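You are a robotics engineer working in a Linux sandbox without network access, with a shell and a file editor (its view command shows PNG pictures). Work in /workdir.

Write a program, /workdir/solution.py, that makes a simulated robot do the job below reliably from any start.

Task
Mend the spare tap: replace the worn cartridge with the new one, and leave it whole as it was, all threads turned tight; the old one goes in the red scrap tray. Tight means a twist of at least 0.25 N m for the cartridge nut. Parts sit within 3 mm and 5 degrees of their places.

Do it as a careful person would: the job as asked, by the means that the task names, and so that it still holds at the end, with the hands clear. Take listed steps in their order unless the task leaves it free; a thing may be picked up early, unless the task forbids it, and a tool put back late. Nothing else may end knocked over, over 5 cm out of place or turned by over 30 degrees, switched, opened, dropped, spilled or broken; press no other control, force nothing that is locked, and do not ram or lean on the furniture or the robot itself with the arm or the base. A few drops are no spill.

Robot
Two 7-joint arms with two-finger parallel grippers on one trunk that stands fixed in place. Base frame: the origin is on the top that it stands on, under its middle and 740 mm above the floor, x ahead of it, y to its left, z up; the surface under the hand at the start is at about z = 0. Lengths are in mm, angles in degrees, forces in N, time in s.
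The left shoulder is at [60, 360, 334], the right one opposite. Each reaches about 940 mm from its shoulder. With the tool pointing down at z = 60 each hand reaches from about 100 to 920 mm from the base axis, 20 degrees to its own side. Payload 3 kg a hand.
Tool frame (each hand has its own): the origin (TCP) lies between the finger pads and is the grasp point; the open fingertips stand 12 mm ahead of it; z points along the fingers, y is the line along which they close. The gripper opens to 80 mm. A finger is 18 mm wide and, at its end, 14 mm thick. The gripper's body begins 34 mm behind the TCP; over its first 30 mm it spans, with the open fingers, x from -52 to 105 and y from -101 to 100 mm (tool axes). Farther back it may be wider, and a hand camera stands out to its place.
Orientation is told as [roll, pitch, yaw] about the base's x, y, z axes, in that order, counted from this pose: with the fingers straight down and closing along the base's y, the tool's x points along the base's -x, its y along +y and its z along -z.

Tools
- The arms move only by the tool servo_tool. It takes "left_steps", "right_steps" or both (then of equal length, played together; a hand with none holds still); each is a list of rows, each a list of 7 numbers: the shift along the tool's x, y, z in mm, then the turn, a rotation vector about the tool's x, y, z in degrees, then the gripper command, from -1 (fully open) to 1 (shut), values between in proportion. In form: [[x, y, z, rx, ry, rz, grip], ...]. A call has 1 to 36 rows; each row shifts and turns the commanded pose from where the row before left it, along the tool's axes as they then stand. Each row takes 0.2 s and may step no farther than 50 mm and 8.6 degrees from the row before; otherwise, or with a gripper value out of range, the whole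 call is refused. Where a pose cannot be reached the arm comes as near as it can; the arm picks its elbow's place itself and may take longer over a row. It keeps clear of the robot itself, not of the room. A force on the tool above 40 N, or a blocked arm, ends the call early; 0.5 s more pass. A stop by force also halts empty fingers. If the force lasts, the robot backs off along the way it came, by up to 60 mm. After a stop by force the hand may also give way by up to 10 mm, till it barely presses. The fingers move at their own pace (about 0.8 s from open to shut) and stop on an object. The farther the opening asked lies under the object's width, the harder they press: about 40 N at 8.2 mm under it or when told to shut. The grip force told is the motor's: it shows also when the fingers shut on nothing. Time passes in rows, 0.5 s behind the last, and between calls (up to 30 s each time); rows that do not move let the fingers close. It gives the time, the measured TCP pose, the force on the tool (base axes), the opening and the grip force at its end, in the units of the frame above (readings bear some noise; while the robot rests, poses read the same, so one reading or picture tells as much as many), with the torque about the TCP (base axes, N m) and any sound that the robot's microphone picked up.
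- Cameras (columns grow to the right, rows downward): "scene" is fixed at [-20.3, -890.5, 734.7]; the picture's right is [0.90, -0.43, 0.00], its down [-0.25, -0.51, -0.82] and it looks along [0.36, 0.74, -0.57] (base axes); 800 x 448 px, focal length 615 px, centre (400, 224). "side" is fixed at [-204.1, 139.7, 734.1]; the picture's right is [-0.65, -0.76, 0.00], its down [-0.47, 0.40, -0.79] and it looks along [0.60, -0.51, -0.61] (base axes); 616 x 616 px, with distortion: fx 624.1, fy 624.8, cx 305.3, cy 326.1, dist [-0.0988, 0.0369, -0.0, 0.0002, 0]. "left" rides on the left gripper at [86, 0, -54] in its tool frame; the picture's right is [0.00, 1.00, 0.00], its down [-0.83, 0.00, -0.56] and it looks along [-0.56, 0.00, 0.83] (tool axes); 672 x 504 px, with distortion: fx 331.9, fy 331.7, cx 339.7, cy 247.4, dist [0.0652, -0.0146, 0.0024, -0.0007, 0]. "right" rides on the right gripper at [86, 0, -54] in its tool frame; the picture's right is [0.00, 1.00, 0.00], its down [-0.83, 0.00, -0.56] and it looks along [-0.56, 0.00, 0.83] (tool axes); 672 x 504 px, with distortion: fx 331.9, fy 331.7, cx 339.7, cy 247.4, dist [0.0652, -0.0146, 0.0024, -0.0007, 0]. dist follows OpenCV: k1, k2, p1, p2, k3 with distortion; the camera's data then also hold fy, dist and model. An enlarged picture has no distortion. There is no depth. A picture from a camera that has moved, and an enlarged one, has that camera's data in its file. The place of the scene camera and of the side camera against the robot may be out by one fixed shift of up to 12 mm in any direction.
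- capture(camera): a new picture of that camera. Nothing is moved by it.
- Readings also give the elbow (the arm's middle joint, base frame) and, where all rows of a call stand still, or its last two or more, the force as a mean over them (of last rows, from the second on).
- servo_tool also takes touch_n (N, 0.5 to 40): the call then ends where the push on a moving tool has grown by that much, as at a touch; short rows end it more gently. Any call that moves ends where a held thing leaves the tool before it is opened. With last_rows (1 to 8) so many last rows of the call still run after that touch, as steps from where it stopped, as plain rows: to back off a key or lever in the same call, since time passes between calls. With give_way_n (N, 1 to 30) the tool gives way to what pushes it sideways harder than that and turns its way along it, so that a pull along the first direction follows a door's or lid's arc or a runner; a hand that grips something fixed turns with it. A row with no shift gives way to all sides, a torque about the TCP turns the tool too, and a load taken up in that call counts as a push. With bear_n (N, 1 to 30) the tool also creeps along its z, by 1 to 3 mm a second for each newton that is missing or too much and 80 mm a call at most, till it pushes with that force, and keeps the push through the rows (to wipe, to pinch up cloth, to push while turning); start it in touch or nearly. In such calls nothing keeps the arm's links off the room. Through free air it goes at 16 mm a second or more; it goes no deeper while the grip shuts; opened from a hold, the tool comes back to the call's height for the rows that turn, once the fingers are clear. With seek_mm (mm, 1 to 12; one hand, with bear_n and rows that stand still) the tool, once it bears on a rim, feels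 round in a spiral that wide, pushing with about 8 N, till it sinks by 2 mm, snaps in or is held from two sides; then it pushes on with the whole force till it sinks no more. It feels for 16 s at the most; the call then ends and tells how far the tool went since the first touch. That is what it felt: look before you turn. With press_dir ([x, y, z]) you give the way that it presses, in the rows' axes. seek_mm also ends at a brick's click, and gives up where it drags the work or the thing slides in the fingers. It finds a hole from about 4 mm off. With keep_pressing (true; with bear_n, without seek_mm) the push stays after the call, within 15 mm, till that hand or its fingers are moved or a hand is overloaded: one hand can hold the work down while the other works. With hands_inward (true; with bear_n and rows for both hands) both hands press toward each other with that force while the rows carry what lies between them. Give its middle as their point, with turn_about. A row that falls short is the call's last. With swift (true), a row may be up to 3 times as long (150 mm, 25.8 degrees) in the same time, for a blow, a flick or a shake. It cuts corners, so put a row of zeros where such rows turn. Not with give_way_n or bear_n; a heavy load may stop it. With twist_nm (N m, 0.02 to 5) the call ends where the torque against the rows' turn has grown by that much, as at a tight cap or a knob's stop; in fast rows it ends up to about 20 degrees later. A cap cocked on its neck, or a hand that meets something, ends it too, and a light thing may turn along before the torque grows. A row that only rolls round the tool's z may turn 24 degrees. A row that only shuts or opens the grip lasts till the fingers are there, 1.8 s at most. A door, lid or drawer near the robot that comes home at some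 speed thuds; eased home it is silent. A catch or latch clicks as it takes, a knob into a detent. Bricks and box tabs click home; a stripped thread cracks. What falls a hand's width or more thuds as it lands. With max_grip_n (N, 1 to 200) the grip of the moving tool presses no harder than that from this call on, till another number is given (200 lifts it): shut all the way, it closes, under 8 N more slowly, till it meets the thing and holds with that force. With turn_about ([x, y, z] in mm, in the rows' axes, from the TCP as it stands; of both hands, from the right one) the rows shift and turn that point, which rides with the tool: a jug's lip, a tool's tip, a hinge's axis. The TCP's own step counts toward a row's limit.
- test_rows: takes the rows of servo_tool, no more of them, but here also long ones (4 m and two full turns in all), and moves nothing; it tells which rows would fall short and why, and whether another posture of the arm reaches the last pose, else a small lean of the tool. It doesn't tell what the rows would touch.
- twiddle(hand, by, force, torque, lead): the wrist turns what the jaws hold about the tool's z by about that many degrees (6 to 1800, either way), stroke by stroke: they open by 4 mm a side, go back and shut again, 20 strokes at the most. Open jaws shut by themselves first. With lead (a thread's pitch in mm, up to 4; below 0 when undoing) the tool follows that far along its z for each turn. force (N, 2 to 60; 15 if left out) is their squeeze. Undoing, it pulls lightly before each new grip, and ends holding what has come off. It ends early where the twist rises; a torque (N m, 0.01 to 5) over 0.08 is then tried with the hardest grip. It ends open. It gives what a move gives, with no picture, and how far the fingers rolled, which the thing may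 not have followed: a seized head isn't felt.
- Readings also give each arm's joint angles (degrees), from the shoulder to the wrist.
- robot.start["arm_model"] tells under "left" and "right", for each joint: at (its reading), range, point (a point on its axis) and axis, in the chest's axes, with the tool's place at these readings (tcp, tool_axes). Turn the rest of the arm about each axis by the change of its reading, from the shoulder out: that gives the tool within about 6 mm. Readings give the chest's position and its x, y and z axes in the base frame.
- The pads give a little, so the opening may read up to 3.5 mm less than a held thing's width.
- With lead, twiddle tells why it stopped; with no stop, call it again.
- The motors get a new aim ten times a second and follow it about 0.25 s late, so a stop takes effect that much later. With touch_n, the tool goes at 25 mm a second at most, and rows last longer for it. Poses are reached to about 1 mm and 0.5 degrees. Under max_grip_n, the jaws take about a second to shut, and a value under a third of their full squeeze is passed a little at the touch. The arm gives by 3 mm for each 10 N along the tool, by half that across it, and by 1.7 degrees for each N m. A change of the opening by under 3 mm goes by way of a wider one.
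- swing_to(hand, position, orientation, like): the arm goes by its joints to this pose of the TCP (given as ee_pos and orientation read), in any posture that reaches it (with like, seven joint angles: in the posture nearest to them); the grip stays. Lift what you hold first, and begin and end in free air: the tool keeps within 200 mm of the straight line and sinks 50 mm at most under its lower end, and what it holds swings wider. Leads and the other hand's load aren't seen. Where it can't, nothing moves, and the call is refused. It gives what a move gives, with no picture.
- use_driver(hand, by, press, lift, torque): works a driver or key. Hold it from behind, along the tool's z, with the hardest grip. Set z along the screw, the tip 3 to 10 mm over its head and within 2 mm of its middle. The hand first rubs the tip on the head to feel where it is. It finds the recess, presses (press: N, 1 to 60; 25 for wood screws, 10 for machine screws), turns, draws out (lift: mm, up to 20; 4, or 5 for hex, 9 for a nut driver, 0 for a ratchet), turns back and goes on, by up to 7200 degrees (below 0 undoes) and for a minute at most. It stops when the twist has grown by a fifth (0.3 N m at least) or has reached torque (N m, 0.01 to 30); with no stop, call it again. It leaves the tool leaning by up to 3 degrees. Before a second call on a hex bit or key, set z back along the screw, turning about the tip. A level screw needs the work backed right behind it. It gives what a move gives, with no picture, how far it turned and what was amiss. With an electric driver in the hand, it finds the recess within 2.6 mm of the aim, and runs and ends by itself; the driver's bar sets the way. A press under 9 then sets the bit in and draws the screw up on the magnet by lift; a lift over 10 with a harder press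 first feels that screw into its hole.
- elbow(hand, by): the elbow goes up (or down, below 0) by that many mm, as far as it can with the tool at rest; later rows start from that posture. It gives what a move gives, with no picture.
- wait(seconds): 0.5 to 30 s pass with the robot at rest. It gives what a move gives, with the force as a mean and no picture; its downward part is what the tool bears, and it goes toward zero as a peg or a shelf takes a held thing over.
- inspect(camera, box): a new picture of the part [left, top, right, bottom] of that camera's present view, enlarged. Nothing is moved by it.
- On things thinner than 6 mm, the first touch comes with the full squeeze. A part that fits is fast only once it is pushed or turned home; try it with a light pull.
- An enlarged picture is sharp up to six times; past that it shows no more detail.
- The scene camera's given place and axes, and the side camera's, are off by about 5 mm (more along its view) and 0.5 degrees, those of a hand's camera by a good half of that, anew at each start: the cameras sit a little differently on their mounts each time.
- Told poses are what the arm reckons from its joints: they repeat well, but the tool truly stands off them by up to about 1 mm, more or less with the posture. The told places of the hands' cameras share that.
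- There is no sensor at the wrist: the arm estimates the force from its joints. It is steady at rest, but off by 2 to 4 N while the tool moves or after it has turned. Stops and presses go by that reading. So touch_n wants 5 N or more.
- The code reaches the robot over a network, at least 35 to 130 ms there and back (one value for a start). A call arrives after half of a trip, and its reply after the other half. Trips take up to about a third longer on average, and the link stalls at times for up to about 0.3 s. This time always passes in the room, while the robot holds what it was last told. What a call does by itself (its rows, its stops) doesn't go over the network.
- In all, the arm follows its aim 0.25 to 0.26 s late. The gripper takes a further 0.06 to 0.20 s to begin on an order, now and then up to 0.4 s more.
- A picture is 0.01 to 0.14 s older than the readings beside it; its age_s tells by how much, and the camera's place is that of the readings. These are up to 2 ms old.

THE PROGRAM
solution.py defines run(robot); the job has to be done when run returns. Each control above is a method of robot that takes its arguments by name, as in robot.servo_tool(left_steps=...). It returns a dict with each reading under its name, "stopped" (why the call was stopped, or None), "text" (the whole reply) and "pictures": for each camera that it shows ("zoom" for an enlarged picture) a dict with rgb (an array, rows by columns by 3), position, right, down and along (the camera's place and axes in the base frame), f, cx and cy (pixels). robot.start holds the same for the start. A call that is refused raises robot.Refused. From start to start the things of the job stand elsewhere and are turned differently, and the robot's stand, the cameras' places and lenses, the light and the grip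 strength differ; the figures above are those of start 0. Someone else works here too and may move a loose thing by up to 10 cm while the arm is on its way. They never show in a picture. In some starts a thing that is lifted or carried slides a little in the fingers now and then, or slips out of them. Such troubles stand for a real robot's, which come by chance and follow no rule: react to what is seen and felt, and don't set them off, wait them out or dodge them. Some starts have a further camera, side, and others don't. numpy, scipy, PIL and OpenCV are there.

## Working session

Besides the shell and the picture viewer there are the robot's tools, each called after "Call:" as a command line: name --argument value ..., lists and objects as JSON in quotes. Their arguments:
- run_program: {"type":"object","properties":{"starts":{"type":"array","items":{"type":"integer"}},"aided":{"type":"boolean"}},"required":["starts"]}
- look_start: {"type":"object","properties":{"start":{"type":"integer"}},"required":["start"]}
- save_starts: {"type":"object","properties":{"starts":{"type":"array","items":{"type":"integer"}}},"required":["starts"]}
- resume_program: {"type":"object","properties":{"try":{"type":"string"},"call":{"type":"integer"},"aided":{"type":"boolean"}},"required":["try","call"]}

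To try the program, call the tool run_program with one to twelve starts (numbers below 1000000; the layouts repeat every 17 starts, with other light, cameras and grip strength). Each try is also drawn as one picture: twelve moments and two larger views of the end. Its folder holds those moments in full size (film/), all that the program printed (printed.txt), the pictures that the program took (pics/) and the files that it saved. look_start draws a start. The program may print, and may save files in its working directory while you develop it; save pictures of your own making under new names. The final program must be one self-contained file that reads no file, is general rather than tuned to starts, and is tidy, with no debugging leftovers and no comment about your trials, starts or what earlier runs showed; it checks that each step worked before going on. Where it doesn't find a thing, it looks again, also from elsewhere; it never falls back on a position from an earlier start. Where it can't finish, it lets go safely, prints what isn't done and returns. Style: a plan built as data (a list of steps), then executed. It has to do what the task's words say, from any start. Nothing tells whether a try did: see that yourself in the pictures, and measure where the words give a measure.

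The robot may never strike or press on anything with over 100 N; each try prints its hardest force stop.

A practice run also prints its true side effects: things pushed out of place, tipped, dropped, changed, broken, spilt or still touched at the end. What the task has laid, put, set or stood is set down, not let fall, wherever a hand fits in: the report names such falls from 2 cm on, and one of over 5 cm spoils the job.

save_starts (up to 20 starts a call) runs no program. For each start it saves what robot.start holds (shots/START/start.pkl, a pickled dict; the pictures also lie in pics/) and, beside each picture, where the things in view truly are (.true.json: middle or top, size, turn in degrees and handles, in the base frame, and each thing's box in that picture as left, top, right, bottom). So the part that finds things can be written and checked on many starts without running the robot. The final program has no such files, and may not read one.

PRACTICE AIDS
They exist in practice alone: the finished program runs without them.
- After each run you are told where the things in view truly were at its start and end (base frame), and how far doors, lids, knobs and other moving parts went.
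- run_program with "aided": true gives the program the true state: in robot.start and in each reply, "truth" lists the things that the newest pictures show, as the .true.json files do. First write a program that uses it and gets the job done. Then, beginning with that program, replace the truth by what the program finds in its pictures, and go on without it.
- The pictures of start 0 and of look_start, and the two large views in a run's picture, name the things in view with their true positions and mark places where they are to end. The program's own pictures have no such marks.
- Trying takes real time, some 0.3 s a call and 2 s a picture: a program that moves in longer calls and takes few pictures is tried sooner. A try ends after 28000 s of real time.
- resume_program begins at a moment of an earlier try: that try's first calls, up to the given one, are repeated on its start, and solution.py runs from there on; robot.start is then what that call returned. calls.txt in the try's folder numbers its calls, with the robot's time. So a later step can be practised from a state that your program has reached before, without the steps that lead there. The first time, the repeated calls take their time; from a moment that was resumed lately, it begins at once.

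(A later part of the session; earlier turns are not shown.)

```bash
cd /workdir && sed -n 561,1130p solution.py
```

```text
    spots = np.median(maps, axis=0)

    def lone_spots(signed):
        for peak in peaks(signed, 40, round(4 / cell)):
            away = length(grid - grid[peak])
            strength = signed[peak] - signed[abs(away - 7) < cell / 2].max()
            if strength > 0.05:
                weights = np.maximum(signed / signed[peak] - 0.5, 0) * (away < 4)
                yield strength, np.tensordot(weights, grid, 2) / weights.sum()

    pairs = [(min(red[0], blue[0]), np.array([red[1], blue[1]]))
             for red, blue in itertools.product(lone_spots(spots), lone_spots(-spots))
             if abs(length(red[1] - blue[1]) - length(DOTS[0] - DOTS[1])) < 2.5]
    return [dots for _, dots in sorted(pairs, key=lambda pair: -pair[0])]


def calibrate(sightings, lever):
    """The camera's true place on its mount and the lever's pose, from (view, dots) seen from several sides."""
    seen = [(view.told, unit(moved(view.back, dots)), length(dots - view.eye)) for view, dots in sightings]

    def unpack(values):
        return screw(values[:6]), shift(*values[6:9]) @ lever @ turn(yaw=values[9])

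    def errors(values):
        mount, pose = unpack(values)
        misses = [(unit(moved(inverse(told @ mount) @ pose, DOTS)) - rays) * far[:, None] / (0.08 + 0.0005 * far[0])
                  for told, rays, far in seen]
        return np.concatenate([np.ravel(misses), values[:3] / (2, 2, 5), values[3:6] / 0.005, [values[8] / 0.7]])

    values = np.zeros(10)
    for loss in ("soft_l1", "cauchy"):
        values = least_squares(errors, values, x_scale=[1, 1, 1, .005, .005, .005, 1, 1, 1, 1], loss=loss, f_scale=3).x
    return unpack(values)


class Fit(NamedTuple):
    pose: np.ndarray
    share: float = 0.0            # of the visible outline that lies on edges
    evidence: float = -math.inf   # grows with the length of outline found, and falls with that missed


def refine(shape, pose, views, others, slack, axes=np.eye(4)):
    """Pull the shape's outline onto the nearest edges.

    slack tells how freely it may shift along (mm) and turn about (degrees) the given axes.
    """
    freedom = np.kron(np.eye(2), axes[:3, :3]) * [*slack[:3], *np.radians(slack[3:])]
    gone = np.zeros(6)
    for widths in ((1.8, 1.8, 1.4, 1.2), (1.4, 1.2, 1.0, 0.8), (0.8, 0.6, 0.5), (0.5, 0.35, 0.35)):
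        middle, looks = moved(pose, shape.middle), []
        for view in views:
            points, along = view.outline(shape, pose, others, 1.5)
            if len(points):
                across, offsets, strength = view.crossings(points, along, 3 * widths[0])
                effect = np.hstack([across, np.cross(points - middle, across)]) @ freedom
                looks.append((effect, offsets, strength, max(0.7 * view.pixel_size(middle), 0.55 * (len(views) > 1))))
        if not looks:
            return Fit(pose)
        motion = np.zeros(6)
        for width in widths:
            stiffness, pull, found = np.eye(6), -gone, []
            for effect, offsets, strength, finest in looks:
                misses = (offsets - (effect @ motion)[:, None]) / max(width, finest)
                votes = strength * np.exp(-0.5 * misses ** 2)
                trust = 0.1 / (votes.sum(axis=1) + 0.3) / max(width, finest) ** 2
                stiffness += effect.T * (trust * votes.sum(axis=1)) @ effect
                pull += effect.T @ (trust * (votes @ offsets))
                found.append((strength * (abs(misses) < 1.5)).max(axis=1))
            motion = np.linalg.solve(stiffness, pull)
        pose, gone = screw(freedom @ motion, middle) @ pose, gone + motion
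    found = np.concatenate(found)
    return Fit(pose, found.sum() / (len(found) + 10), np.sum(found - 0.45))


def best_fit(shape, guesses, offsets, views, others, slack, axes):
    """Slide each guessed pose by each offset, and refine the few that lie best on the edges."""
    spread = [blurred(view.edges, max(1.4 / view.pixel_size(guesses[0][:3, 3]), 1)) for view in views]
    ranked = []
    for guess in guesses:
        total, count = np.zeros(len(offsets)), 30 * len(views)
        for view, edges in zip(views, spread):
            points, along = view.outline(shape, guess, others, 3.5)
            if len(points):
                u, v = unit(view.pixels(points + along) - view.pixels(points)).T
                expected = [v * v - u * u, -2 * u * v]
                total += np.einsum("opc,cp->o", view.sample(edges, offsets[:, None] + points), expected)
                count += len(points)
        ranked.append((total.max() / count, shift(*offsets[total.argmax()]) @ guess))
    ranked.sort(key=lambda entry: -entry[0])
    poses = itertools.islice((pose for _, pose in ranked if has_room(shape, pose, others)), 8)
    return max((refine(shape, pose, views, others, slack, axes) for pose in poses),
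               key=lambda fit: fit.evidence, default=Fit(guesses[0]))


def locate(thing, guesses, offsets, views, others, slack, axes=np.eye(4), sure=SURE):
    """The thing's pose, if its outline and its colour are found near one of the guesses; else None.

    One view alone may not show a cartridge's key, so it can only change the guessed spin a little.
    """
    fit = best_fit(thing.shape, guesses, offsets, views, others, slack, axes)
    if not thing.round:
        spins = [fit.pose @ turn(yaw=spin) for spin in span(180 if len(views) > 1 else 40, 10)]
        nudges = lattice(*[span(1.5, 1.5)] * 3) * np.sign(slack[:3])
        fit = best_fit(thing.shape, spins, nudges, views, others, slack, axes)
    colours = np.concatenate([view.coloured_like(thing)[view.patch(thing.shape, fit.pose) * view.free > 0]
                              for view in views])
    return fit.pose if fit.share > sure and colours.mean() > 0.15 else None


def find_tray(views, middle, half):
    """The pose of the square that holds the most of the tray's colour, if it holds enough; else None."""
    cell = 2.0
    grid = level_grid((*middle[:2], TRAY.shape.middle[2]), half, cell)
    votes = np.mean([view.sample((2 * view.coloured_like(TRAY) - 1) * view.free, grid) for view in views], axis=0)
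    found = [(0.3, None)]
    for yaw in range(0, 90, 5):
        square = TRAY.shape.distance(moved(turn(yaw=-yaw), level_grid((0, 0, 1), 72, cell))) < 0
        scores = blurred(cv2.filter2D(votes, -1, square / square.sum(), borderType=cv2.BORDER_CONSTANT), 2)
        found += [(scores[peak], shift(*grid[peak][:2]) @ turn(yaw=yaw)) for peak in peaks(scores, 1, 1)]
    return max(found, key=lambda entry: entry[0])[1]


def likely_places(thing, views, earlier_views):
    """Places on the table with edges of the thing's colour that the earlier views, if any, do not have."""
    grid = level_grid((*np.mean([view.eye[:2] for view in views], axis=0), 20), 400, 2.0)
    total = 0
    for view, earlier in itertools.zip_longest(views, earlier_views):
        coloured = widened(view.coloured_like(thing), 1) * view.free
        edges = view.sample(widened(length(view.edges) > 0.4, 1) * coloured, grid)
        if earlier:
            edges *= earlier.sample(1 - widened(length(earlier.edges) > 0.2, 3), grid)
        total += blurred(edges, thing.shape.radius / 4)
    return [grid[peak] for peak in peaks(total, 10, 15) if total[peak] > 0.1]


def relief(views):
    """Points on whatever is not level with the table: along each ray, the height at which the views agree."""
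    eye = np.mean([view.eye for view in views], axis=0)
    rays = (level_grid((*eye[:2], 0), 440, 2.0) - eye) / eye[2]
    details = [(blurred(view.image, 0.8) - blurred(view.image, 3)).mean(axis=2) for view in views]
    layers = [np.dstack([detail * view.free, view.free]) for view, detail in zip(views, details)]
    best, heights, on_table = np.zeros((3, *rays.shape[:2]))
    for height in range(-40, 300, 4):
        points = eye + rays * (eye[2] - height)
        values, shown = np.moveaxis([view.sample(layer, points) for view, layer in zip(views, layers)], -1, 0)
        energy = (values ** 2).sum(axis=0)
        shared = (values.sum(axis=0) ** 2 - energy) / np.maximum(shown.sum(axis=0) - 1, 2)
        agreement = blurred(shared, 3) / (blurred(energy, 3) + 0.02 ** 2)
        heights[agreement > best] = height
        best = np.maximum(best, agreement)
        if abs(height) < 9:
            on_table = np.maximum(on_table, agreement)
    points = (eye + rays * (eye[2] - heights)[..., None])[best > np.maximum(0.7, on_table + 0.25)]
    return points[cKDTree(points).query_ball_point(points, 10, return_length=True) > 25][::7]


# ---------------------------------------------------------------- moving

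OPEN_SPACE = np.array([330.0, -100.0])
FELL_SHORT = "the arm fell short of its aim"
TRACKING_NOISE = np.diag(np.repeat([0.5, 0.005], 3) ** 2)   # mm and radians


class Arm:
    """The left arm. `pose` is what it reads; `aim` is the pose that its rows are counted from.

    A stop leaves the aim unknown, so it is estimated from the readings; `doubt` is its covariance.
    """

    def __init__(self, robot):
        self.robot = robot
        self.sounds = []
        self.read(robot.start)
        self.aim, self.doubt = self.pose, TRACKING_NOISE
        self.opening = min(self.width, FULLY_OPEN)

    def read(self, reply):
        self.pose = shift(*reply["left_ee_pos"]) @ turn(*reply["left_orientation"]) @ DOWN
        self.width = reply["left_width"]
        for heard in re.findall(r"^heard:.*", reply["text"], re.MULTILINE):
            self.sounds += re.findall("snap|pop", heard)

    def rows(self, stations):
        """Rows through the stations, each a tool pose or a new opening of the fingers."""
        rows, aim, opening = [], self.aim, self.opening
        for station in stations:
            step = np.eye(4)
            if np.isscalar(station):
                opening = min(station, FULLY_OPEN)
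            else:
                step, aim = inverse(aim) @ station, station
            motion = [*step[:3, 3], *Rotation.from_matrix(step[:3, :3]).as_rotvec(degrees=True)]
            rows.append([round(float(v), 4) for v in (*motion, 1 - 2 * opening / FULLY_OPEN)])
        return rows, aim, opening

    def play(self, stations, **options):
        """Go through the stations. Gives why the robot stopped early, or None."""
        for first in range(0, len(stations), 36):
            rows, aim, opening = self.rows(stations[first:first + 36])
            reply = self.robot.servo_tool(left_steps=rows, **options)
            self.read(reply)
            carry = np.eye(6)
            carry[:3, 3:] = np.cross((aim - self.aim)[:3, 3], np.eye(3))
            self.aim, self.doubt, self.opening = aim, carry @ self.doubt @ carry.T, opening
            stop = FELL_SHORT if "out of reach" in reply["text"] else reply["stopped"]
            if stop:
                self.aim, self.doubt = self.pose, 100 * TRACKING_NOISE
                return stop
        return None

    def reaches(self, way):
        """Whether the arm can go through these poses without meeting the robot."""
        stations = []
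        for start, end in zip([self.aim, *way], way):
            stations += glide(start, end, eased=False)[::-6][::-1]
        try:
            return "short" not in self.robot.test_rows(left_steps=self.rows(stations)[0])["text"]
        except self.robot.Refused:
            return False

    def move(self, *way, step=40.0):
        """Go through free air, and learn the aim better from where the hand comes to rest."""
        stop = self.play([pose for start, end in zip([self.aim, *way], way) for pose in glide(start, end, step)])
        if stop:
            raise (OutOfReach if stop == FELL_SHORT else Mishap)(stop)
        twist = Rotation.from_matrix((self.pose @ inverse(self.aim))[:3, :3]).as_rotvec()
        error = [*(self.pose - self.aim)[:3, 3], *twist]
        gain = self.doubt @ inverse(self.doubt + TRACKING_NOISE)
        self.aim = screw(gain @ error, self.aim[:3, 3]) @ self.aim
        self.doubt = self.doubt - gain @ self.doubt + 0.003 * TRACKING_NOISE

    def feel(self, target, force, step=4.0):
        """Creep toward the target till something resists. Gives the way that is left."""
        way, left, doubt = unit((target - self.aim)[:3, 3]), math.inf, self.doubt
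        for _ in range(4):
            stop = self.play(glide(self.aim, target, step, eased=False), touch_n=force)
            before, left = left, (target - self.pose)[:3, 3] @ way
            if not stop or "on the row's line" not in stop:
                break
            self.aim, self.doubt = shift(*-left * way) @ target, doubt + TRACKING_NOISE
            if before - left < 1.0 or left < 1.5:
                break
        return left

    def fingers(self, opening):
        self.play([opening])


def crowding(tool):
    """Roughly how many mm a hand at this pose comes too near to the robot's own parts or limits."""
    corners = moved(tool, [(0, -105, -40), (0, 105, -40), (-60, 0, -50), (108, 0, -50)])[:, :2]
    wrist = moved(tool, (0, 0, -210))[:2]
    return max(0, 127 - length(corners - IDLE_SHOULDER).min(), 168 - length(wrist - IDLE_SHOULDER),
               65 - length(corners).min(), 122 - length(wrist), abs(length(wrist - OWN_SHOULDER) - 530) - 242,
               4 * (abs(tool_yaw(tool) - WRIST_MIDDLE) - 145))


def easiest_yaw(point):
    """The yaw that turns the hand's narrow side to the idle arm."""
    return wrapped(bearing(IDLE_SHOULDER - point[:2]), WRIST_MIDDLE)


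def toward_open_space(tool, distance):
    way = OPEN_SPACE - tool[:2, 3]
    return shift(*unit(way) * min(distance, length(way))) @ tool


class Bench:
    """Knows where everything is, and takes the hand past it."""

    def __init__(self, robot):
        self.robot = robot
        self.arm = Arm(robot)
        self.poses = {}                    # thing -> where it stands
        self.clutter = np.empty((0, 3))    # points on everything else that rises from the table
        self.held = self.hold = None       # the thing in the fingers, and its pose in the tool frame
        self.handhold = None               # the one that the fingers last shut on

    def bodies(self, *apart_from):
        return [(thing.shape, pose) for thing, pose in self.poses.items() if thing not in apart_from]

    def obstacles(self, *apart_from):
        return np.vstack([self.clutter] + [moved(pose, shape.cloud) for shape, pose in self.bodies(*apart_from)])

    def seat_of(self, thing):
        return raised(self.poses[TAP], thing.seat)

    def on_tap(self, pose):
        return length((pose - self.poses[TAP])[:2, 3]) < 30 and pose[2, 3] > 45

    def riders(self, tool):
        """Shapes and poses of all that goes with the hand to this pose."""
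        if self.held:
            return [(self.held.shape, tool @ self.hold), *hand_and_wrist(tool, self.handhold.width)]
        return hand_and_wrist(tool, FULLY_OPEN)

    def is_clear(self, way, margin):
        points = self.obstacles()
        return all(min(clearance(shape, pose, points), lowest(shape, pose)) > margin
                   for start, end in zip(way, way[1:]) for tool in glide(start, end, 15, eased=False)
                   for shape, pose in self.riders(tool))

    def way_to(self, target, *onward):
        """A way up, across and down to the target from which the arm can go onward, or None."""
        start = self.arm.aim
        if not self.is_clear([raised(target, 45), target], 3):
            return None
        for detour in (0, 130):
            for height in np.arange(min(start[2, 3], target[2, 3]), 420, 15):
                first, last = (raised(end, max(0, height - end[2, 3])) for end in (start, target))
                way = [first, *(toward_open_space(end, detour) for end in (first, last) if detour), last]
                if self.is_clear(way, 14):
                    if self.arm.reaches([*way, target, *onward]):
                        return [*way, target]
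                    break
        return None

    def go_to(self, target, *onward):
        """Whether the hand could be taken to the target, with the poses onward from it in reach."""
        for _ in range(2):
            way = self.way_to(target, *onward)
            if way is None:
                break
            with suppress(OutOfReach):
                self.arm.move(*way)
                return True
        return False

    def go_to_first(self, choices, what, tries=130):
        """Each choice is (target, poses onward from it, result). Goes to the first that can be done."""
        for target, onward, result in itertools.islice(choices, tries):
            if self.go_to(target, *onward):
                return result
        raise OutOfReach(f"the arm finds no way to {what}")


# ---------------------------------------------------------------- looking for things

# The camera's x and y high above the bench, and the hand's yaw there.
LOOKOUTS = [(250, -150, 0), (400, -190, -180), (300, 80, 0), (480, -20, -180)]


def overhead(x, y, yaw):
    tool = tool_pose((0, 0, 0), yaw, lean=28)
    return shift(*(x, y, 450) - moved(tool, CAMERA)) @ tool


def attitudes(thing, most_tilt):
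    for tilt, spin in thing.postures:
        count = max(1, round(22 * math.sin(math.radians(tilt)))) if thing.postures is ANY_TILT else 24
        for yaw in np.arange(count) * 360 / count if tilt <= most_tilt else ():
            yield turn(pitch=tilt, yaw=yaw) @ turn(yaw=spin)


class Scout(Bench):
    """Finds the things, and keeps track of them."""

    def __init__(self, robot):
        super().__init__(robot)
        self.eye = Eye(self.arm)
        self.first_views = {}   # lookout -> what it showed before anything was touched
        self.last_places = {}   # thing -> where its middle was when it was lost from sight

    def view_from(self, tools, *detail):
        """A list with the view from the first of these tool poses that can be reached, or an empty one."""
        roomy = (tool for tool in tools if crowding(tool) < 10 and self.is_clear([tool, tool], 20))
        for tool in itertools.islice(roomy, 8):
            if self.go_to(tool):
                view = self.eye.look(*detail)
                if self.held:
                    view.cover(self.held.shape, view.tool @ self.hold)
                return [view]
        return []

    def overview(self, x, y, yaw):
        return [view for dx, dy in ((60, 0), (0, 60), (-50, 0), (0, -60))
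                for view in self.view_from([overhead(x + dx, y + dy, yaw)])]

    def look_down(self, place, *detail):
        tools = (toward_open_space(overhead(*place, yaw), aside)
                 for aside in (0, 60, 120, 200) for yaw in (-45, -90, 0))
        return self.view_from(tools, *detail)

    def look_around(self, point, radius, stations):
        """Close views of a point; each station is a turn from the easiest yaw and a height above it."""
        views, easiest = [], easiest_yaw(point)
        for angle, height in stations:
            tools = (toward_open_space(tool_pose(point + (0, 0, height + rise), easiest + share * angle), aside)
                     for share in (1, 0.75, 0.5) for aside in (0, 35, 70) for rise in (0, 45, 90))
            views += self.view_from(tools, point, radius)
        return views

    def find_tap(self):
        """Look down on the bench from two sides at least; the tap is known by its lever's dots and its outline."""
        whole = Shape(*(Shape(thing.shape, at=shift(z=thing.seat)) for thing in (TAP, DOME, LEVER)))
        found = [(0.4, None)]
        for lookout in LOOKOUTS:
            views = self.overview(*lookout)
            if len(views) < 3:
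                continue
            self.first_views[lookout] = views
            for red, blue in find_dots(views, (*lookout[:2], LEVER.seat + DOTS[0, 2]), 300, 1.0)[:6]:
                pose = shift(*(red + blue)[:2] / 2) @ turn(yaw=bearing(red - blue) - 90)
                shares = [refine(whole, pose, [view], [], (3, 3, 3, 0, 0, 8)).share for view in views]
                found.append((np.median(shares), pose))
            pose = max(found, key=lambda entry: entry[0])[1]
            if pose is not None and len(self.first_views) > 1:
                return self.note_tap(pose)
        raise Unfinished("the tap is not to be seen")

    def note_tap(self, pose):
        self.poses.update({thing: raised(pose, thing.seat) for thing in (TAP, WORN, NUT, DOME, LEVER)})

    def measure_tap(self):
        """Seeing the lever's dots from all round gives both the tap's place and the camera's own error."""
        top = moved(self.poses[LEVER], DOTS.mean(axis=0))
        far_views = [view for views in self.first_views.values() for view in views]

        def sightings(views):
            return [(view, dots) for view in views for dots in find_dots([view], top, 22, 0.2)[:1]]

        near = []
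        for stations in (((115, 110), (55, 60), (0, 130), (-55, 60), (-110, 90)), ((-85, 70), (-25, 90), (85, 70))):
            near += sightings(self.look_around(top, 55, stations))
            if len(near) >= 4:
                break
        else:
            raise Unfinished("the lever's dots cannot be made out from close by")
        self.eye.mount, lever = calibrate(sightings(far_views) + near, self.poses[LEVER])
        self.note_tap(raised(lever, -lever[2, 3]))
        for view in far_views:
            view.remount()

    def map_bench(self):
        """Find the tray and the new cartridge; all else that stands up is clutter."""
        self.clutter = np.vstack([relief(views) for views in self.first_views.values()])
        self.thin_clutter()
        for thing in (TRAY, NEW):
            if not any(self.pick_out(thing, lookout, views, SURE) for lookout, views in self.first_views.items()):
                self.search(thing)
            self.thin_clutter()

    def thin_clutter(self):
        """Drop the points on the robot and on known things, and stray specks in the air."""
        points = self.clutter[(length(self.clutter[:, :2] - IDLE_SHOULDER) > 150) & (length(self.clutter[:, :2]) > 100)]
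        for shape, pose in self.bodies():
            points = points[shape.distance(moved(inverse(pose), points)) > 25]
        self.clutter = points[cKDTree(points).query_ball_point(points, 50, return_length=True) > points[:, 2] / 8]

    def search(self, thing):
        """Find a thing anew: near its last place, else from the lookouts or on the tap."""
        self.forget(thing)
        for sure in (VERY_SURE, SURE):
            if thing is not TRAY and thing in self.last_places and self.examine(thing, self.last_places[thing], sure):
                return
            for lookout in LOOKOUTS:
                views = self.overview(*lookout)
                for view, other in itertools.product(views, set(self.poses) - {TAP, TRAY}):
                    view.cover(other.shape, self.poses[other])
                if views and self.pick_out(thing, lookout, views, sure):
                    return
                if thing is not TRAY and lookout == LOOKOUTS[0] and self.examine(thing, self.poses[TAP][:3, 3], sure):
                    return
        raise Unfinished(f"the {thing.name} is not to be seen")

    def pick_out(self, thing, lookout, views, sure):
        """Whether the thing is found at any of the places that these views from a lookout point to."""
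        if thing is TRAY:
            return self.note(TRAY, find_tray(views, lookout, 400))
        earlier = [] if thing is NEW else self.first_views.get(lookout, [])
        places = filter(self.is_in_the_open, likely_places(thing, views, earlier if len(earlier) == len(views) else []))
        return any(self.examine(thing, place, sure) for place in itertools.islice(places, 4))

    def is_in_the_open(self, place):
        """Whether a place is off the robot, with no tall clutter between it and the tap."""
        line = np.linspace(self.poses[TAP][:2, 3], place[:2], 40)
        tall = self.clutter[self.clutter[:, 2] > 70, :2]
        return (np.sum(length(line[:, None] - tall).min(axis=0) < 15) < 5
                and length(place[:2]) > 60 and length(place[:2] - IDLE_SHOULDER) > 85)

    def examine(self, thing, place, sure):
        """Whether views from three sides show the thing, in any attitude, about this place."""
        shape, tap = thing.shape, self.poses[TAP]
        if length(place[:2] - tap[:2, 3]) < 35:
            middle = moved(tap, (0, 0, 115))
            guesses = [self.seat_of(thing) @ attitude for attitude in attitudes(thing, 50)]
            offsets = lattice(span(12, 3), span(12, 3), np.arange(0, thing.entry - thing.seat + 6, 3))
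        else:
            middle = np.array([*place[:2], 20])
            guesses = [shift(*middle[:2] - moved(attitude, shape.middle)[:2], -lowest(shape, attitude)) @ attitude
                       for attitude in attitudes(thing, 180)]
            offsets = lattice(span(36, 3), span(36, 3), (0, 4, 9))
        detail, is_handy = (middle, shape.radius + 45), length(place[:2] - tap[:2, 3]) < 230
        views = self.look_around(*detail, ((100, 70), (0, 70), (-100, 70))) if is_handy else []
        for side in ((-90, 0), (45, 80), (45, -80))[len(views):]:
            views += self.look_down(middle[:2] + side, *detail)
        if len(views) < 2:
            return False
        pose = locate(thing, guesses, offsets, views, self.bodies(thing), (3, 3, 3, 8, 8, 8), sure=sure)
        if pose is None or (self.on_tap(pose) and pose[2, 3] < thing.seat - 3):
            return False
        rests = (settled(shape, pose, floor) for floor in (0, TRAY_FLOOR, thing.seat))
        rest = min(rests, key=lambda rest: mismatch(shape, rest, pose))
        return self.note(thing, rest if mismatch(shape, rest, pose) < 3.5 else pose)

    def forget(self, thing):
        if thing in self.poses:
            self.last_places[thing] = moved(self.poses.pop(thing), thing.shape.middle)

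    def note(self, thing, pose):
        self.forget(thing)
        if pose is not None:
            self.poses[thing] = pose
        return pose is not None

    def confirm(self, thing):
        """Look at a thing from where the hand is, and put its place right."""
        pose = self.poses[thing]
        view = self.eye.look(moved(pose, thing.shape.middle), thing.shape.radius + 25)
        offsets = lattice(span(12, 1.5), span(12, 1.5), [0])
        if not self.note(thing, locate(thing, [pose], offsets, [view], self.bodies(thing), (3, 3, 0, 0, 0, 8))):
            raise Mishap("it is not where it was expected")

    def check_bench(self):
        """Glance over the loose things, and look for any that is lost or no longer in its place."""
        loose = [thing for thing, pose in self.poses.items() if thing is not TAP and not self.on_tap(pose)]
        places = np.array([self.poses[thing][:3, 3] for thing in loose])
        middle = (places.min(axis=0) + places.max(axis=0)) / 2
        for view in self.look_down(middle[:2], middle, length(places - middle).max() + 90):
            for thing in loose:
                if not self.still_there(thing, view):
                    print(f"  {thing.name}: it is not seen in its place")
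                    self.forget(thing)
        for thing in list(self.last_places):
            if thing not in self.poses:
                self.search(thing)

    def still_there(self, thing, view):
        pose = self.poses[thing]
        if thing is TRAY:
            seen = find_tray([view], pose[:2, 3], 150)
            return seen is not None and length((seen - pose)[:2, 3]) < 14
        return refine(thing.shape, pose, [view], self.bodies(thing), (2, 2, 0, 0, 0, 3)).share > 0.28

    def measure_hold(self):
        """See how the held thing sits in the fingers. Gives the view, with the thing covered, or None."""
        thing, view = self.held, self.eye.look()
        tool = view.tool
        guesses = [tool @ turn(pitch=pitch) @ self.hold @ turn(yaw=spin)
                   for pitch in span(48, 8) for spin in (span(12, 12) if thing is LEVER else [0])]
        offsets = lattice(span(15, 1.5), [0], span(15, 1.5) + 4.5) @ tool[:3, :3].T
        pose = locate(thing, guesses, offsets, [view], [], (3, 1, 3, 1.5, 6, 5), tool)
        if pose is None:
            return None
        unslid = tool @ self.hold
        unslid = unslid @ turn(yaw=bearing((inverse(unslid) @ pose)[:3, 0]))
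        if mismatch(thing.shape, unslid, pose) < 3:
            pose = refine(thing.shape, unslid, [view], [], (2, 2, 0.3, 0.15, 0.15, 4), unslid).pose
        self.hold = inverse(tool) @ pose
        self.square_up_stem()
        view.cover(thing.shape, pose)
        return view

    def square_up_stem(self):
        """A cartridge that is held by the flats of its stem lies square to the fingers."""
        if self.handhold is STEM and self.arm.width < STEM.width + 0.5:
            self.hold = self.hold @ turn(yaw=wrapped(bearing(self.hold[1, :2]), period=90))


# ---------------------------------------------------------------- handling
```

```bash
cd /workdir && sed -n 1131,1709p solution.py
```

```text
HOVER = 70.0   # how far behind its grip the hand stops to look


def hand_gap(tool, opening, points):
    """How near the hand and the wrist come to the points, or the wrist to the table."""
    hand, wrist = hand_and_wrist(tool, opening)
    return min(clearance(*hand, points), clearance(*wrist, points), lowest(*wrist) - 8)


def resting_height(shape, hold, tool):
    """How high the TCP is over a floor when the held thing, or else the hand, comes down to it."""
    return tool[2, 3] - min(lowest(shape, tool @ hold), lowest(hand_shape(FULLY_OPEN), tool) - 2)


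def resting_leans(shape, hold):
    """(cost, lean of the hand) for setting down a thing so held, the best first: upright, and with no fall."""
    upright = math.degrees(math.atan2(hold[0, 2], -hold[2, 2]))
    ranked = []
    for lean in span(MOST_SLANT - 2, 4) + wrapped(upright, period=4):
        tool = tool_pose((0, 0, 0), 0, lean)
        fall = resting_height(shape, hold, tool) + lowest(shape, tool @ hold)
        if fall < 15:
            ranked.append((tilt_of(tool @ hold) + 2 * fall + 0.05 * abs(lean), lean))
    return sorted(ranked) or [(180.0, 0.0)]


def grips_on(thing, pose):
    """(cost, tool pose in the thing's frame, handhold) for each way to take a thing from above.

    A toppled thing is best taken in balance, and so that it can be set down more upright.
    """
    toppled, top = tilt_of(pose) > 45, moved(pose, thing.shape.hull)[:, 2].max()
    for rank, handhold in enumerate(thing.handholds):
        level = bearing(pose[2]) if handhold.is_round and abs(pose[2, 2]) < 0.99 else 0
        for yaw, lean in itertools.product(range(0, 360, handhold.spacing), span(180, 4 if toppled else 7.5)[1:]):
            grip = handhold.grip(level + yaw, lean)
            tool = pose @ grip
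            slant = 180 - tilt_of(tool)
            if slant > MOST_SLANT + 0.5 or abs(tool[2, 1]) > 0.3:
                continue
            cost = abs(lean) + 60 * rank
            if toppled:
                overhang = length(np.cross(thing.centre - handhold.point, grip[:3, 1]))
                cost = 2 * resting_leans(thing.shape, inverse(grip))[0][0] + overhang + 3 * rank
            cost += 0.3 * slant + 50 * abs(tool[2, 1])
            for rise in (0, 7):
                if 1.5 < lowest(hand_shape(handhold.opening), tool) + rise < top - 7:
                    yield cost + 4 * rise, inverse(pose) @ raised(tool, rise), handhold


def fingers_behind(points, target, way):
    """(tool pose, opening) with a fingertip just behind a body's points, to push its target point along the way."""
    heights = [height for height in (4, 14, 28, 40) if height < points[:, 2].max() - 7]
    leans, yaws = (0, 25, -25, 50, -50), (90, -90, 0, 180)
    for height, lean, opening, yaw in itertools.product(heights, leans, (FULLY_OPEN, 0), yaws):
        hand, tool = hand_shape(opening), tool_pose((0, 0, 0), bearing(way) + yaw, lean)
        tip = moved(tool, (0, 0.59 * opening, 3))
        tool = shift(*(target - tip - 8 * unit(way))[:2], height - lowest(hand, tool)) @ tool
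        if clearance(hand, tool, points) < -2:
            while min(clearance(hand, tool, points), clearance(hand, backed_off(tool, 20), points)) < 3:
                tool = shift(*-4 * unit(way)) @ tool
            if any(clearance(finger, tool, points) < 15 for finger in finger_shapes(opening)):
                yield tool, opening


class Hands(Scout):
    """Picks things up and puts them down without touching anything else."""

    def __init__(self, robot):
        super().__init__(robot)
        self.failed_tools = []   # poses in which the hand has tried in vain to take hold
        self.stroke = None       # the yaws between which the hand can turn on the tap

    def failures_near(self, tool):
        return sum(mismatch(hand_shape(FULLY_OPEN), tool, failed) < 45 for failed in self.failed_tools)

    def grips(self, thing, drawback):
        """(grip, handhold) where the hand has room, the best first; `drawback` is the caller's own cost of a grip."""
        pose, points, ranked = self.poses[thing], self.obstacles(thing), []
        for cost, grip, handhold in grips_on(thing, pose):
            tool = pose @ grip
            swing = abs(tool_yaw(tool) - tool_yaw(self.arm.aim))
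            cost += drawback(grip) + 1.5 * crowding(tool) + 40 * self.failures_near(tool) + 0.04 * swing
            if crowding(tool) < 45:
                ranked.append((cost, grip, handhold))
        ranked = cheapest_first(ranked)
        for first in range(0, len(ranked), 40):
            batch = []
            for cost, grip, handhold in ranked[first:first + 40]:
                stages = [(45, handhold.opening), (20, handhold.opening), (0, handhold.opening), (0, handhold.width)]
                gap = min(hand_gap(backed_off(pose @ grip, back), opening, points) for back, opening in stages)
                own_gap = min(clearance(hand_shape(opening), grip, thing.shape.cloud)
                              for opening in (handhold.opening, handhold.width + 5))
                if gap > 1.5 and own_gap > 1:
                    batch.append((cost + 1.2 * max(0, 12 - gap), grip, handhold))
            yield from (entry[1:] for entry in cheapest_first(batch))

    def lift_needed(self, thing, pose):
        return max(thing.entry + 18 - lowest(thing.shape, pose), 10) if self.on_tap(pose) else 30

    def grasp(self, thing, drawback):
        """Look at the thing from just above, then shut the fingers on it."""
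        arm, pose = self.arm, self.poses[thing]
        rise = self.lift_needed(thing, pose)
        choices = ((backed_off(pose @ grip, HOVER), [pose @ grip, raised(pose @ grip, rise)], (grip, handhold))
                   for grip, handhold in self.grips(thing, drawback))
        grip, handhold = self.go_to_first(choices, "it")
        self.failed_tools.append(pose @ grip)
        self.confirm(thing)
        if mismatch(thing.shape, pose, self.poses[thing]) > 5:
            self.failed_tools.pop()
            raise Misplaced("it has shifted")
        tool = self.poses[thing] @ grip
        if handhold.is_round and tilt_of(pose) < 5:
            tool[:3, :3] = (pose @ grip)[:3, :3]   # the hand need not follow its spin
        arm.fingers(handhold.opening)
        arm.move(backed_off(tool, 50), step=20)
        if arm.feel(tool, force=9) > 3:
            raise Mishap("the fingers met something on the way to it")
        self.shut_on(thing, handhold)
        self.failed_tools.clear()

    def shut_on(self, thing, handhold):
        self.handhold = handhold
        self.arm.fingers(0)
        if not -4 < self.arm.width - handhold.width < 4.5:
            raise Mishap("the fingers did not shut on it")
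        hold = inverse(self.arm.pose) @ self.poses.pop(thing)
        self.held, self.hold = thing, shift(y=-moved(hold, handhold.point)[1]) @ hold
        self.square_up_stem()

    def pushes(self, thing):
        """(start, way, opening) for the strokes that push a thing, or its far end, toward more room; the best first."""
        shape, pose, points, ranked = thing.shape, self.poses[thing], self.obstacles(thing), []
        points = points[length(points - pose[:3, 3]) < 400]
        far_end = 0.2 * thing.centre + 0.8 * max(shape.hull, key=lambda point: length(point - thing.centre))
        ways = np.array([moved(turn(yaw=angle), (far, 0, 0)) for angle in range(0, 360, 15) for far in (0, 30, 60, 90)])
        for weight, target in zip((1, 0.5), moved(pose, [thing.centre, far_end])):
            costs = self.rate_spots((target + ways)[:, :2], points)[0]
            ranked += [(weight * change, target, way) for change, way in zip(costs - costs[0], ways) if change < -2]
        least_gap = min(clearance(shape, pose, points), 2) - 2
        for _, target, way in cheapest_first(ranked):
            if all(clearance(shape, shift(*share * way) @ pose, points) > least_gap for share in np.linspace(0, 1, 8)):
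                for start, opening in fingers_behind(moved(pose, shape.cloud), target, way):
                    tools = (backed_off(shift(*share * way) @ start, back) for share in (0, 1, 0.5) for back in (0, 35))
                    if all(crowding(tool) < 10 and hand_gap(tool, opening, points) > 1.5 for tool in tools):
                        yield start, way, opening

    def push_out(self, thing):
        """Push a thing that is too hemmed in to be gripped toward more room."""
        arm = self.arm
        choices = ((backed_off(start, HOVER), [start, shift(*way) @ start], (start, way, opening))
                   for start, way, opening in self.pushes(thing) if not self.failures_near(start))
        start, way, opening = self.go_to_first(choices, "it")
        self.failed_tools.append(start)
        arm.fingers(opening)
        if arm.feel(start, force=9) > 3:
            raise Mishap("the fingers met something on the way to it")
        left = arm.feel(shift(*way) @ start, force=9)
        self.poses[thing] = shift(*way - left * unit(way)) @ self.poses[thing]
        eased = shift(*-4 * unit(way)) @ arm.aim
        arm.move(eased, backed_off(eased, HOVER), step=20)
        raise Mishap("it was hemmed in, and has been pushed out")

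    def lift(self):
        """Lift the held thing clear; if something overhangs it, draw it out from under that first."""
        start = self.arm.aim
        rise = self.lift_needed(self.held, start @ self.hold)
        way = [raised(start, rise)]
        if not self.on_tap(start @ self.hold) and not self.is_clear([start, raised(start, 70)], 1.5):
            asides = (shift(*step) @ start for step in sorted(lattice(span(40, 20), span(40, 20), [4]), key=length))
            ways = ([raised(start, 4), aside, raised(aside, rise)] for aside in asides)
            way = next((way for way in ways if self.is_clear([*way, raised(way[-1], 40)], 1.5)), way)
        self.arm.move(*way, step=14)
        self.check_hold()

    def has_hold(self):
        return self.held is not None and self.arm.width > 0.6 * self.handhold.width

    def check_hold(self):
        if not self.has_hold():
            raise Mishap("it slipped out")

    def let_go(self, floor):
        """Open the fingers, back away from what they held, and see that it stays."""
        thing, self.held = self.held, None
        self.poses[thing] = settled(thing.shape, self.arm.pose @ self.hold, floor)
        self.arm.fingers(self.handhold.opening)
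        self.arm.move(backed_off(self.arm.aim, HOVER), step=25)
        self.arm.fingers(FULLY_OPEN)
        self.confirm(thing)

    def rate_spots(self, spots, points):
        """The cost of having a thing at each of these spots among the points, and whether it can be set down there."""
        to_trunk, to_idle_arm, to_own_arm = (length(spots - part) for part in ((0, 0), IDLE_SHOULDER, OWN_SHOULDER))
        room = cKDTree(points[:, :2]).query(spots)[0]
        in_reach = (spots[:, 0] > 45) & (to_trunk > 125) & (to_idle_arm > 200) & (abs(to_own_arm - 550) < 228)
        strains = np.maximum(0, [260 - to_idle_arm, 200 - to_trunk, 130 - spots[:, 0], 2 * (to_own_arm - 720)])
        costs = 0.08 * length(spots - self.poses[TAP][:2, 3]) + 0.3 * strains.sum(axis=0) - np.minimum(room, 70)
        return costs, in_reach & (room > 32)

    def free_spots(self):
        """(cost, place) for places on the table with room around them, the handiest first."""
        spots = (self.poses[TAP][:3, 3] + lattice(span(220, 10), span(220, 10), [0]))[:, :2]
        (costs, usable), chosen = self.rate_spots(spots, self.obstacles()), []
        for i in np.argsort(costs):
            if usable[i] and len(chosen) < 60 and all(length(spots[i] - spot) > 15 for _, spot in chosen):
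                chosen.append((costs[i], spots[i]))
        return chosen

    def resting_tools(self, spots, floor, lean, margin):
        """Tool poses with this lean that rest the held thing on one of the spots, the best first."""
        waiting = []
        for spot_cost, spot in spots:
            while waiting and waiting[0][0] < spot_cost - 10:
                yield waiting.pop(0)[1]
            yaws = self.resting_yaws((*spot, floor), lean, margin)
            waiting = cheapest_first(waiting + [(spot_cost + cost, tool) for cost, tool in yaws[::3][:3]])
        yield from (tool for _, tool in waiting)

    def resting_yaws(self, spot, lean, margin):
        """(cost, tool pose) for the yaws at which there is room to rest the held thing on this spot, the best first."""
        thing, now, ranked = self.held, tool_yaw(self.arm.aim), []
        points = self.obstacles()
        points = points[(length(points - spot) < 380) & (points[:, 2] > spot[2] + 1)]
        foot = thing.shape.middle * (0, 0, 1)
        for yaw in now + np.arange(0, 360, 10):
            tool = tool_pose((0, 0, 0), yaw, lean)
            height = resting_height(thing.shape, self.hold, tool)
            tool = shift(*spot) @ shift(*-moved(tool @ self.hold, foot)[:2], height) @ tool
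            riders = [(thing.shape, tool @ self.hold), *hand_and_wrist(tool, self.handhold.opening)]
            gaps = (clearance(shape, raised(pose, rise), points) for rise in (0, 35) for shape, pose in riders)
            if crowding(tool) < 10 and lowest(*riders[-1]) > 10 and all(gap > margin for gap in gaps):
                gap = min(25, *(clearance(shape, pose, points) for shape, pose in riders))
                leaning_back = max(0, tool[0, 2])
                cost = 0.1 * abs(tool_yaw(tool) - now) + 50 * leaning_back + self.awkwardness(tool @ self.hold, points)
                ranked.append((cost - gap, tool))
        return cheapest_first(ranked)

    def awkwardness(self, pose, points):
        """How hard the held thing would be to take from this pose: to stand it up, or by a grip that suits the tap."""
        if tilt_of(pose) > 40:
            tool = tool_pose(moved(pose, self.held.handholds[0].point), bearing(-pose[:3, 2]), lean=-28)
            return 2 * crowding(tool) + 4 * max(0, 18 - hand_gap(tool, FULLY_OPEN, points))
        if self.held.round:
            return 0
        spin = bearing(pose[:3, 0]) - bearing(self.poses[TAP][:3, 0])
        return 0.3 * min(crowding(tool_pose(pose[:3, 3], yaw + spin)) for yaw in np.linspace(*self.stroke, 7)[1:-1])

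    def set_down(self, on=None):
        """Rest the held thing on a free spot of the table, or in the middle of the tray."""
        thing, arm = self.held, self.arm
        spots, floor = ([(0, self.poses[TRAY][:2, 3])], TRAY_FLOOR) if on is TRAY else (self.free_spots(), 0.0)
        for _ in range(3):
            before, leans = self.hold, [lean for _, lean in resting_leans(thing.shape, self.hold)]
            tools = (tool for lean, margin in [(leans[0], 9)] + [(lean, 4) for lean in leans[::2]]
                     for tool in itertools.islice(self.resting_tools(spots, floor, lean, margin), 40))
            choices = ((raised(tool, 40), [raised(tool, -3), backed_off(tool, HOVER)], None) for tool in tools)
            self.go_to_first(choices, "a place for it", tries=300)
            view = self.measure_hold()
            if view is None or tilt_of(inverse(before) @ self.hold) < 4:
                break
        if on is TRAY and view and not self.still_there(TRAY, view):
            self.search(TRAY)
            raise Misplaced("the tray was not seen under it")
        doubt = 0 if view else 18
        gap = arm.pose[2, 3] - resting_height(thing.shape, self.hold, arm.pose) - floor
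        target = raised(arm.aim, -gap - 1.5 - doubt)
        arm.move(raised(target, 12 + 2 * doubt), step=15)
        if arm.feel(target, force=7, step=3) > 8 + 2 * doubt:
            if on is not TRAY:
                self.clutter = np.vstack([self.clutter, (*arm.pose[:2, 3], 10)])
            raise Mishap("something is in its way")
        self.check_hold()
        self.let_go(floor)

    def recover(self, thing):
        """After a mishap: get the hand clear, and forget where the thing was unless it is still held."""
        arm = self.arm
        arm.play([arm.aim] * 3)
        if not self.has_hold():
            if self.held:
                self.poses[self.held], self.held = arm.pose @ self.hold, None
            self.forget(thing)
            if arm.opening == 0:
                arm.fingers(max(arm.width + 15, self.handhold.opening))
        with suppress(Mishap):
            back = arm.aim if self.held else backed_off(arm.aim, 40)
            arm.move(back, raised(back, max(0, 175 - back[2, 3])), step=20)
        if not self.held:
            arm.fingers(FULLY_OPEN)

    def stand_down(self):
        """Put down whatever is held, and get the hand clear."""
        thing, arm = self.held, self.arm
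        with suppress(Mishap):
            if self.has_hold():
                self.set_down()
        with suppress(Mishap):
            if self.has_hold():
                arm.feel(raised(arm.aim, -arm.aim[2, 3]), force=7)
        self.held = None
        with suppress(Mishap):
            self.recover(thing)


# ---------------------------------------------------------------- the job

def rolled(start, angle, step=23):
    """Rows that turn the hand about its own axis, anticlockwise for an angle above 0."""
    count = max(1, math.ceil(abs(angle) / step))
    return [start @ turn(yaw=-angle * row / count) for row in range(count + 1)]


class Repair(Hands):
    """The steps that the plan is made of."""

    def __init__(self, robot):
        super().__init__(robot)
        self.fast = set()      # parts that were felt to go home
        self.misses = 0        # times running that a part did not go into its place

    def clear_idle_arm(self):
        away = -135.0
        for reach, posture in ((450, [away, -15, 0, 120, 0, 70, 0]), (660, [away, 22, 0, 75, 0, 80, 0])):
            position = moved(shift(*IDLE_SHOULDER) @ turn(yaw=away), (reach, 0, 430))
            reply = self.robot.swing_to(hand="right", position=position.tolist(), orientation=[0, 0, away],
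                                        like=posture)
            if length(reply["right_ee_pos"] - position) > 50:
                raise Unfinished("the right arm did not get out of the way")
        self.arm.fingers(FULLY_OPEN)

    def find_stroke(self):
        nut = moved(raised(self.seat_of(NUT), -2), NUT_RIM.point)
        middle = easiest_yaw(nut)
        for half in (110, 80, 55, 45, 35, 25):
            sweep = [tool_pose(nut, middle + side * (half + 3)) for side in (0, -1, 1)]
            if self.way_to(tool_pose(nut + (0, 0, 120), middle), *sweep):
                self.stroke = (middle - half, middle + half)
                return
        raise Unfinished("the hand has no room to turn the nut")

    def take_off(self, thing):
        self.persist(thing, self.is_aside, self.set_down)

    def scrap(self, thing):
        self.persist(thing, self.is_scrapped, self.put_in_tray)

    def fit(self, thing):
        def drawback(grip):
            """Grips that would need an awkward yaw at the tap come later."""
            yaw = tool_yaw(self.seat_of(thing) @ grip)
            return 0 if thing.round else np.clip(2 * max(self.stroke[0] - yaw, yaw - self.stroke[1]) + 10, 0, 50)

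        self.persist(thing, self.is_fitted, self.put_on_tap, drawback)

    def look_over(self):
        """With the hand lifted clear, see that the worn cartridge is still in the tray."""
        self.scrap(WORN)
        if self.arm.pose[2, 3] < 250:
            self.check_bench()

    def is_aside(self, thing):
        return abs(self.poses[thing][2, 3]) < 2 and tilt_of(self.poses[thing]) < 5

    def is_scrapped(self, thing):
        points = moved(inverse(self.poses[TRAY]) @ self.poses[thing], thing.shape.cloud)
        return np.abs(points[:, :2]).max() < 52 and points[:, 2].min() < TRAY_FLOOR + 3

    def is_fitted(self, thing):
        error = inverse(self.seat_of(thing)) @ self.poses[thing]
        return (thing in self.fast and length(error[:3, 3]) < 3 and tilt_of(error) < 4
                and (thing is not LEVER or abs(bearing(error[:3, 0])) < 3))

    def persist(self, thing, is_done, put, drawback=lambda grip: 0):
        """Pick the thing up and put it where it belongs, till it is seen to be there."""
        checked, out_of_reach, self.misses = False, 0, 0
        for _ in range(16):
            try:
                if self.held is None:
                    if not checked:
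                        self.check_bench()
                        checked = True
                    if is_done(thing):
                        return
                    self.pick_up(thing, drawback)
                put()
            except Misplaced as change:
                print(f"  {thing.name}: {change}")
            except Mishap as mishap:
                print(f"  {thing.name}: {mishap}")
                out_of_reach = out_of_reach + 1 if isinstance(mishap, OutOfReach) else 0
                if out_of_reach == 3:
                    break
                self.recover(thing)
                checked = False
        raise Unfinished(f"the {thing.name} could not be put in its place")

    def pick_up(self, thing, drawback):
        pose = self.poses[thing]
        self.fast.discard(thing)
        if thing is NUT and self.on_tap(pose) and pose[2, 3] < NUT.seat + THREAD_LENGTH + 1.5 and tilt_of(pose) < 5:
            self.unscrew()
        else:
            try:
                self.grasp(thing, drawback)
            except OutOfReach:
                if self.on_tap(pose):
                    raise
                self.push_out(thing)
        self.lift()

    def put_in_tray(self):
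        """Rest the held thing in the tray, unless it is badly held for that."""
        if self.handhold.endwise or self.misses > 1:
            return self.take_anew()
        self.misses += 1
        self.set_down(on=TRAY)

    def tool_at_seat(self, seat):
        """The tool pose that puts the held thing in this seat."""
        if self.held.round:
            yaw = self.stroke[1] if self.held is NUT else np.mean(self.stroke)
            seat = seat @ turn(yaw=yaw - tool_yaw(seat @ inverse(self.hold)))
        return seat @ inverse(self.hold)

    def seat_as_seen(self, thing, view):
        """The thing's seat, going by where the tap is in the same picture as the held thing."""
        stack = [Shape(part.shape, at=pose) for part, pose in self.poses.items() if part is TAP or self.on_tap(pose)]
        fit = refine(Shape(*stack), np.eye(4), [view], [], (0.6, 0.6, 0, 0, 0, 0))
        return (fit.pose if fit.share > 0.4 and length(fit.pose[:3, 3]) < 2.5 else np.eye(4)) @ self.seat_of(thing)

    def put_on_tap(self):
        """Lower the held thing into its seat, unless it is badly held for that."""
        thing, arm = self.held, self.arm
        above = thing.entry - thing.seat
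        rest = THREAD_LENGTH if thing is NUT else 0
        tool, view = self.tool_at_seat(self.seat_of(thing)), None
        if (self.misses < 3 and self.handhold is thing.handholds[0] and tilt_of(tool) > 162
                and self.go_to(raised(tool, above + 25), raised(tool, rest - 6))):
            view = self.measure_hold()
        if view:
            tool = self.tool_at_seat(self.seat_as_seen(thing, view))
        if not (view and tilt_of(tool) > 162 and arm.reaches([raised(tool, above + 25), raised(tool, rest - 5)])
                and clearance(hand_shape(self.handhold.width), raised(tool, rest), self.obstacles()) > 0.5):
            return self.take_anew()
        if self.misses:
            tool = shift(*moved(turn(yaw=120 * self.misses), (0.8, 0, 0))) @ tool
        if tilt_of(inverse(arm.aim) @ tool) > 2:
            arm.move(raised(tool, above + 25))
        arm.move(raised(tool, above + 5), step=10)
        self.misses += 1
        arm.sounds.clear()
        short = arm.feel(raised(tool, rest - 4), force=10) - 4
        self.check_hold()
        if short > (5 if thing.snaps else 2.2):
            raise Mishap(f"it stopped {short:.0f} mm short of its seat")
        if thing is NUT:
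            self.screw_down()
        elif thing.snaps:
            self.press_home(tool)
        self.misses = 0
        self.fast.add(thing)
        self.let_go(thing.seat)

    def take_anew(self):
        """Set the held thing down for a better grip; a cartridge's key is then looked for from all round."""
        thing, self.misses = self.held, 0
        self.set_down()
        if thing is NEW:
            self.search(thing)

    def press_home(self, tool):
        """Press till the catch is heard to take, then ease off."""
        arm = self.arm
        start = arm.aim
        for depth in (4, 7, 10):
            arm.play([raised(start, -depth / 2), raised(start, -depth)])
            is_home = arm.sounds[-1:] == ["snap"] and arm.pose[2, 3] < tool[2, 3] + 2.5
            if is_home:
                break
        arm.play([raised(arm.aim, arm.pose[2, 3] - arm.aim[2, 3] - 1.5)])
        if not is_home:
            raise Mishap("it did not snap in")

    def nut_grip(self, yaw, height):
        return tool_pose(moved(raised(self.poses[TAP], height), NUT_RIM.point), yaw)

    def regrip_nut(self, yaw, height):
        """Let go of the nut, whose foot is at this height, and take hold of it at another yaw."""
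        arm = self.arm
        self.held, self.poses[NUT] = None, raised(self.poses[TAP], height)
        square = self.nut_grip(tool_yaw(arm.aim), height + 0.5)
        stop = arm.play([NUT_RIM.width + 12, *glide(arm.aim, square), *rolled(square, yaw - tool_yaw(square))])
        if stop:
            raise Mishap(stop)
        arm.move(arm.aim)
        arm.play([self.nut_grip(yaw, height + 0.5)])
        self.shut_on(NUT, NUT_RIM)

    def unscrew(self):
        """Turn the nut stroke by stroke till it follows a light pull."""
        arm, (first, last) = self.arm, self.stroke
        height = self.poses[NUT][2, 3]
        self.go_to_first([(self.nut_grip(first, height + HOVER), [], None)], "it")
        self.confirm(NUT)
        arm.move(self.nut_grip(first, height + 30))
        if arm.feel(self.nut_grip(first, height + 0.5), force=9) > 3:
            raise Mishap("the fingers met something on the way to it")
        self.shut_on(NUT, NUT_RIM)
        for _ in range(math.ceil(360 * (THREAD_TURNS + 2) / (last - first))):
            height = min(height + THREAD_PITCH * (last - first) / 360, NUT.seat + THREAD_LENGTH)
            arm.play(rolled(self.nut_grip(first, height + 1.5), last - first))
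            before, slack = arm.pose[2, 3], arm.aim
            arm.play([raised(slack, 1.5), raised(slack, 3)])
            self.check_hold()
            if arm.pose[2, 3] - before > 0.8:
                return
            arm.play([raised(slack, -1)])
            self.regrip_nut(first, height)
        self.held = None
        raise Mishap("it does not come loose")

    def screw_down(self):
        """Run the nut down, and turn on slowly past the end of its thread, the pads slipping on it.

        It must then prove tight three times: the twist stops a turn, or holds the wrist back at its end.
        """
        arm, (first, last) = self.arm, self.stroke
        yaw, turns, proofs = first, 0.0, 0
        while proofs < 3:
            if turns > THREAD_TURNS + 2.5:
                self.let_go(NUT.seat)
                raise Mishap("it does not come tight")
            height = NUT.seat + max(0, THREAD_LENGTH - THREAD_PITCH * turns)
            if yaw < first + 15:
                self.regrip_nut(last, height)
                yaw = last
            free_run, proving = 360 * (THREAD_TURNS - 0.1 - turns), turns > THREAD_TURNS + 0.15
            angle = min(max(free_run, 30), yaw - first)
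            rows = rolled(self.nut_grip(yaw, height - 0.7), -angle, 23 if free_run > 30 else 5)
            stop = arm.play(rows, twist_nm=PROVING_TWIST if proving else MOST_TWIST)
            self.check_hold()
            lag = tool_yaw(arm.pose) - (yaw - angle)
            is_tight = "torque" in stop if stop else lag / WRIST_GIVE > 1.2 * LEAST_TWIST
            proofs = proofs + 1 if proving and is_tight else max(proofs - 1, 0)
            yaw, turns = first if stop else yaw - angle, turns + max(angle - lag, 10) / 360


PLAN = [
    ("turn the right arm out of the way", Repair.clear_idle_arm),
    ("find the tap", Repair.find_tap),
    ("measure where the tap stands", Repair.measure_tap),
    ("find the scrap tray and the new cartridge", Repair.map_bench),
    ("find room to turn the nut", Repair.find_stroke),
    ("pull the lever off", Repair.take_off, LEVER),
    ("pull the dome off", Repair.take_off, DOME),
    ("unscrew the cartridge nut", Repair.take_off, NUT),
    ("put the worn cartridge in the scrap tray", Repair.scrap, WORN),
    ("put the new cartridge in", Repair.fit, NEW),
    ("screw the cartridge nut tight", Repair.fit, NUT),
    ("press the dome on", Repair.fit, DOME),
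    ("press the lever on", Repair.fit, LEVER),
    ("lift the hand clear and look the bench over", Repair.look_over),
]


def run(robot):
    repair = Repair(robot)
    for number, (title, step, *arguments) in enumerate(PLAN):
        print(title)
        try:
            step(repair, *arguments)
        except (Unfinished, Mishap, robot.Refused) as reason:
            print(f"Stopped: {reason}. Not done: {'; '.join(title for title, *_ in PLAN[number:])}.")
            repair.stand_down()
            return
    print("The tap is mended.")
```

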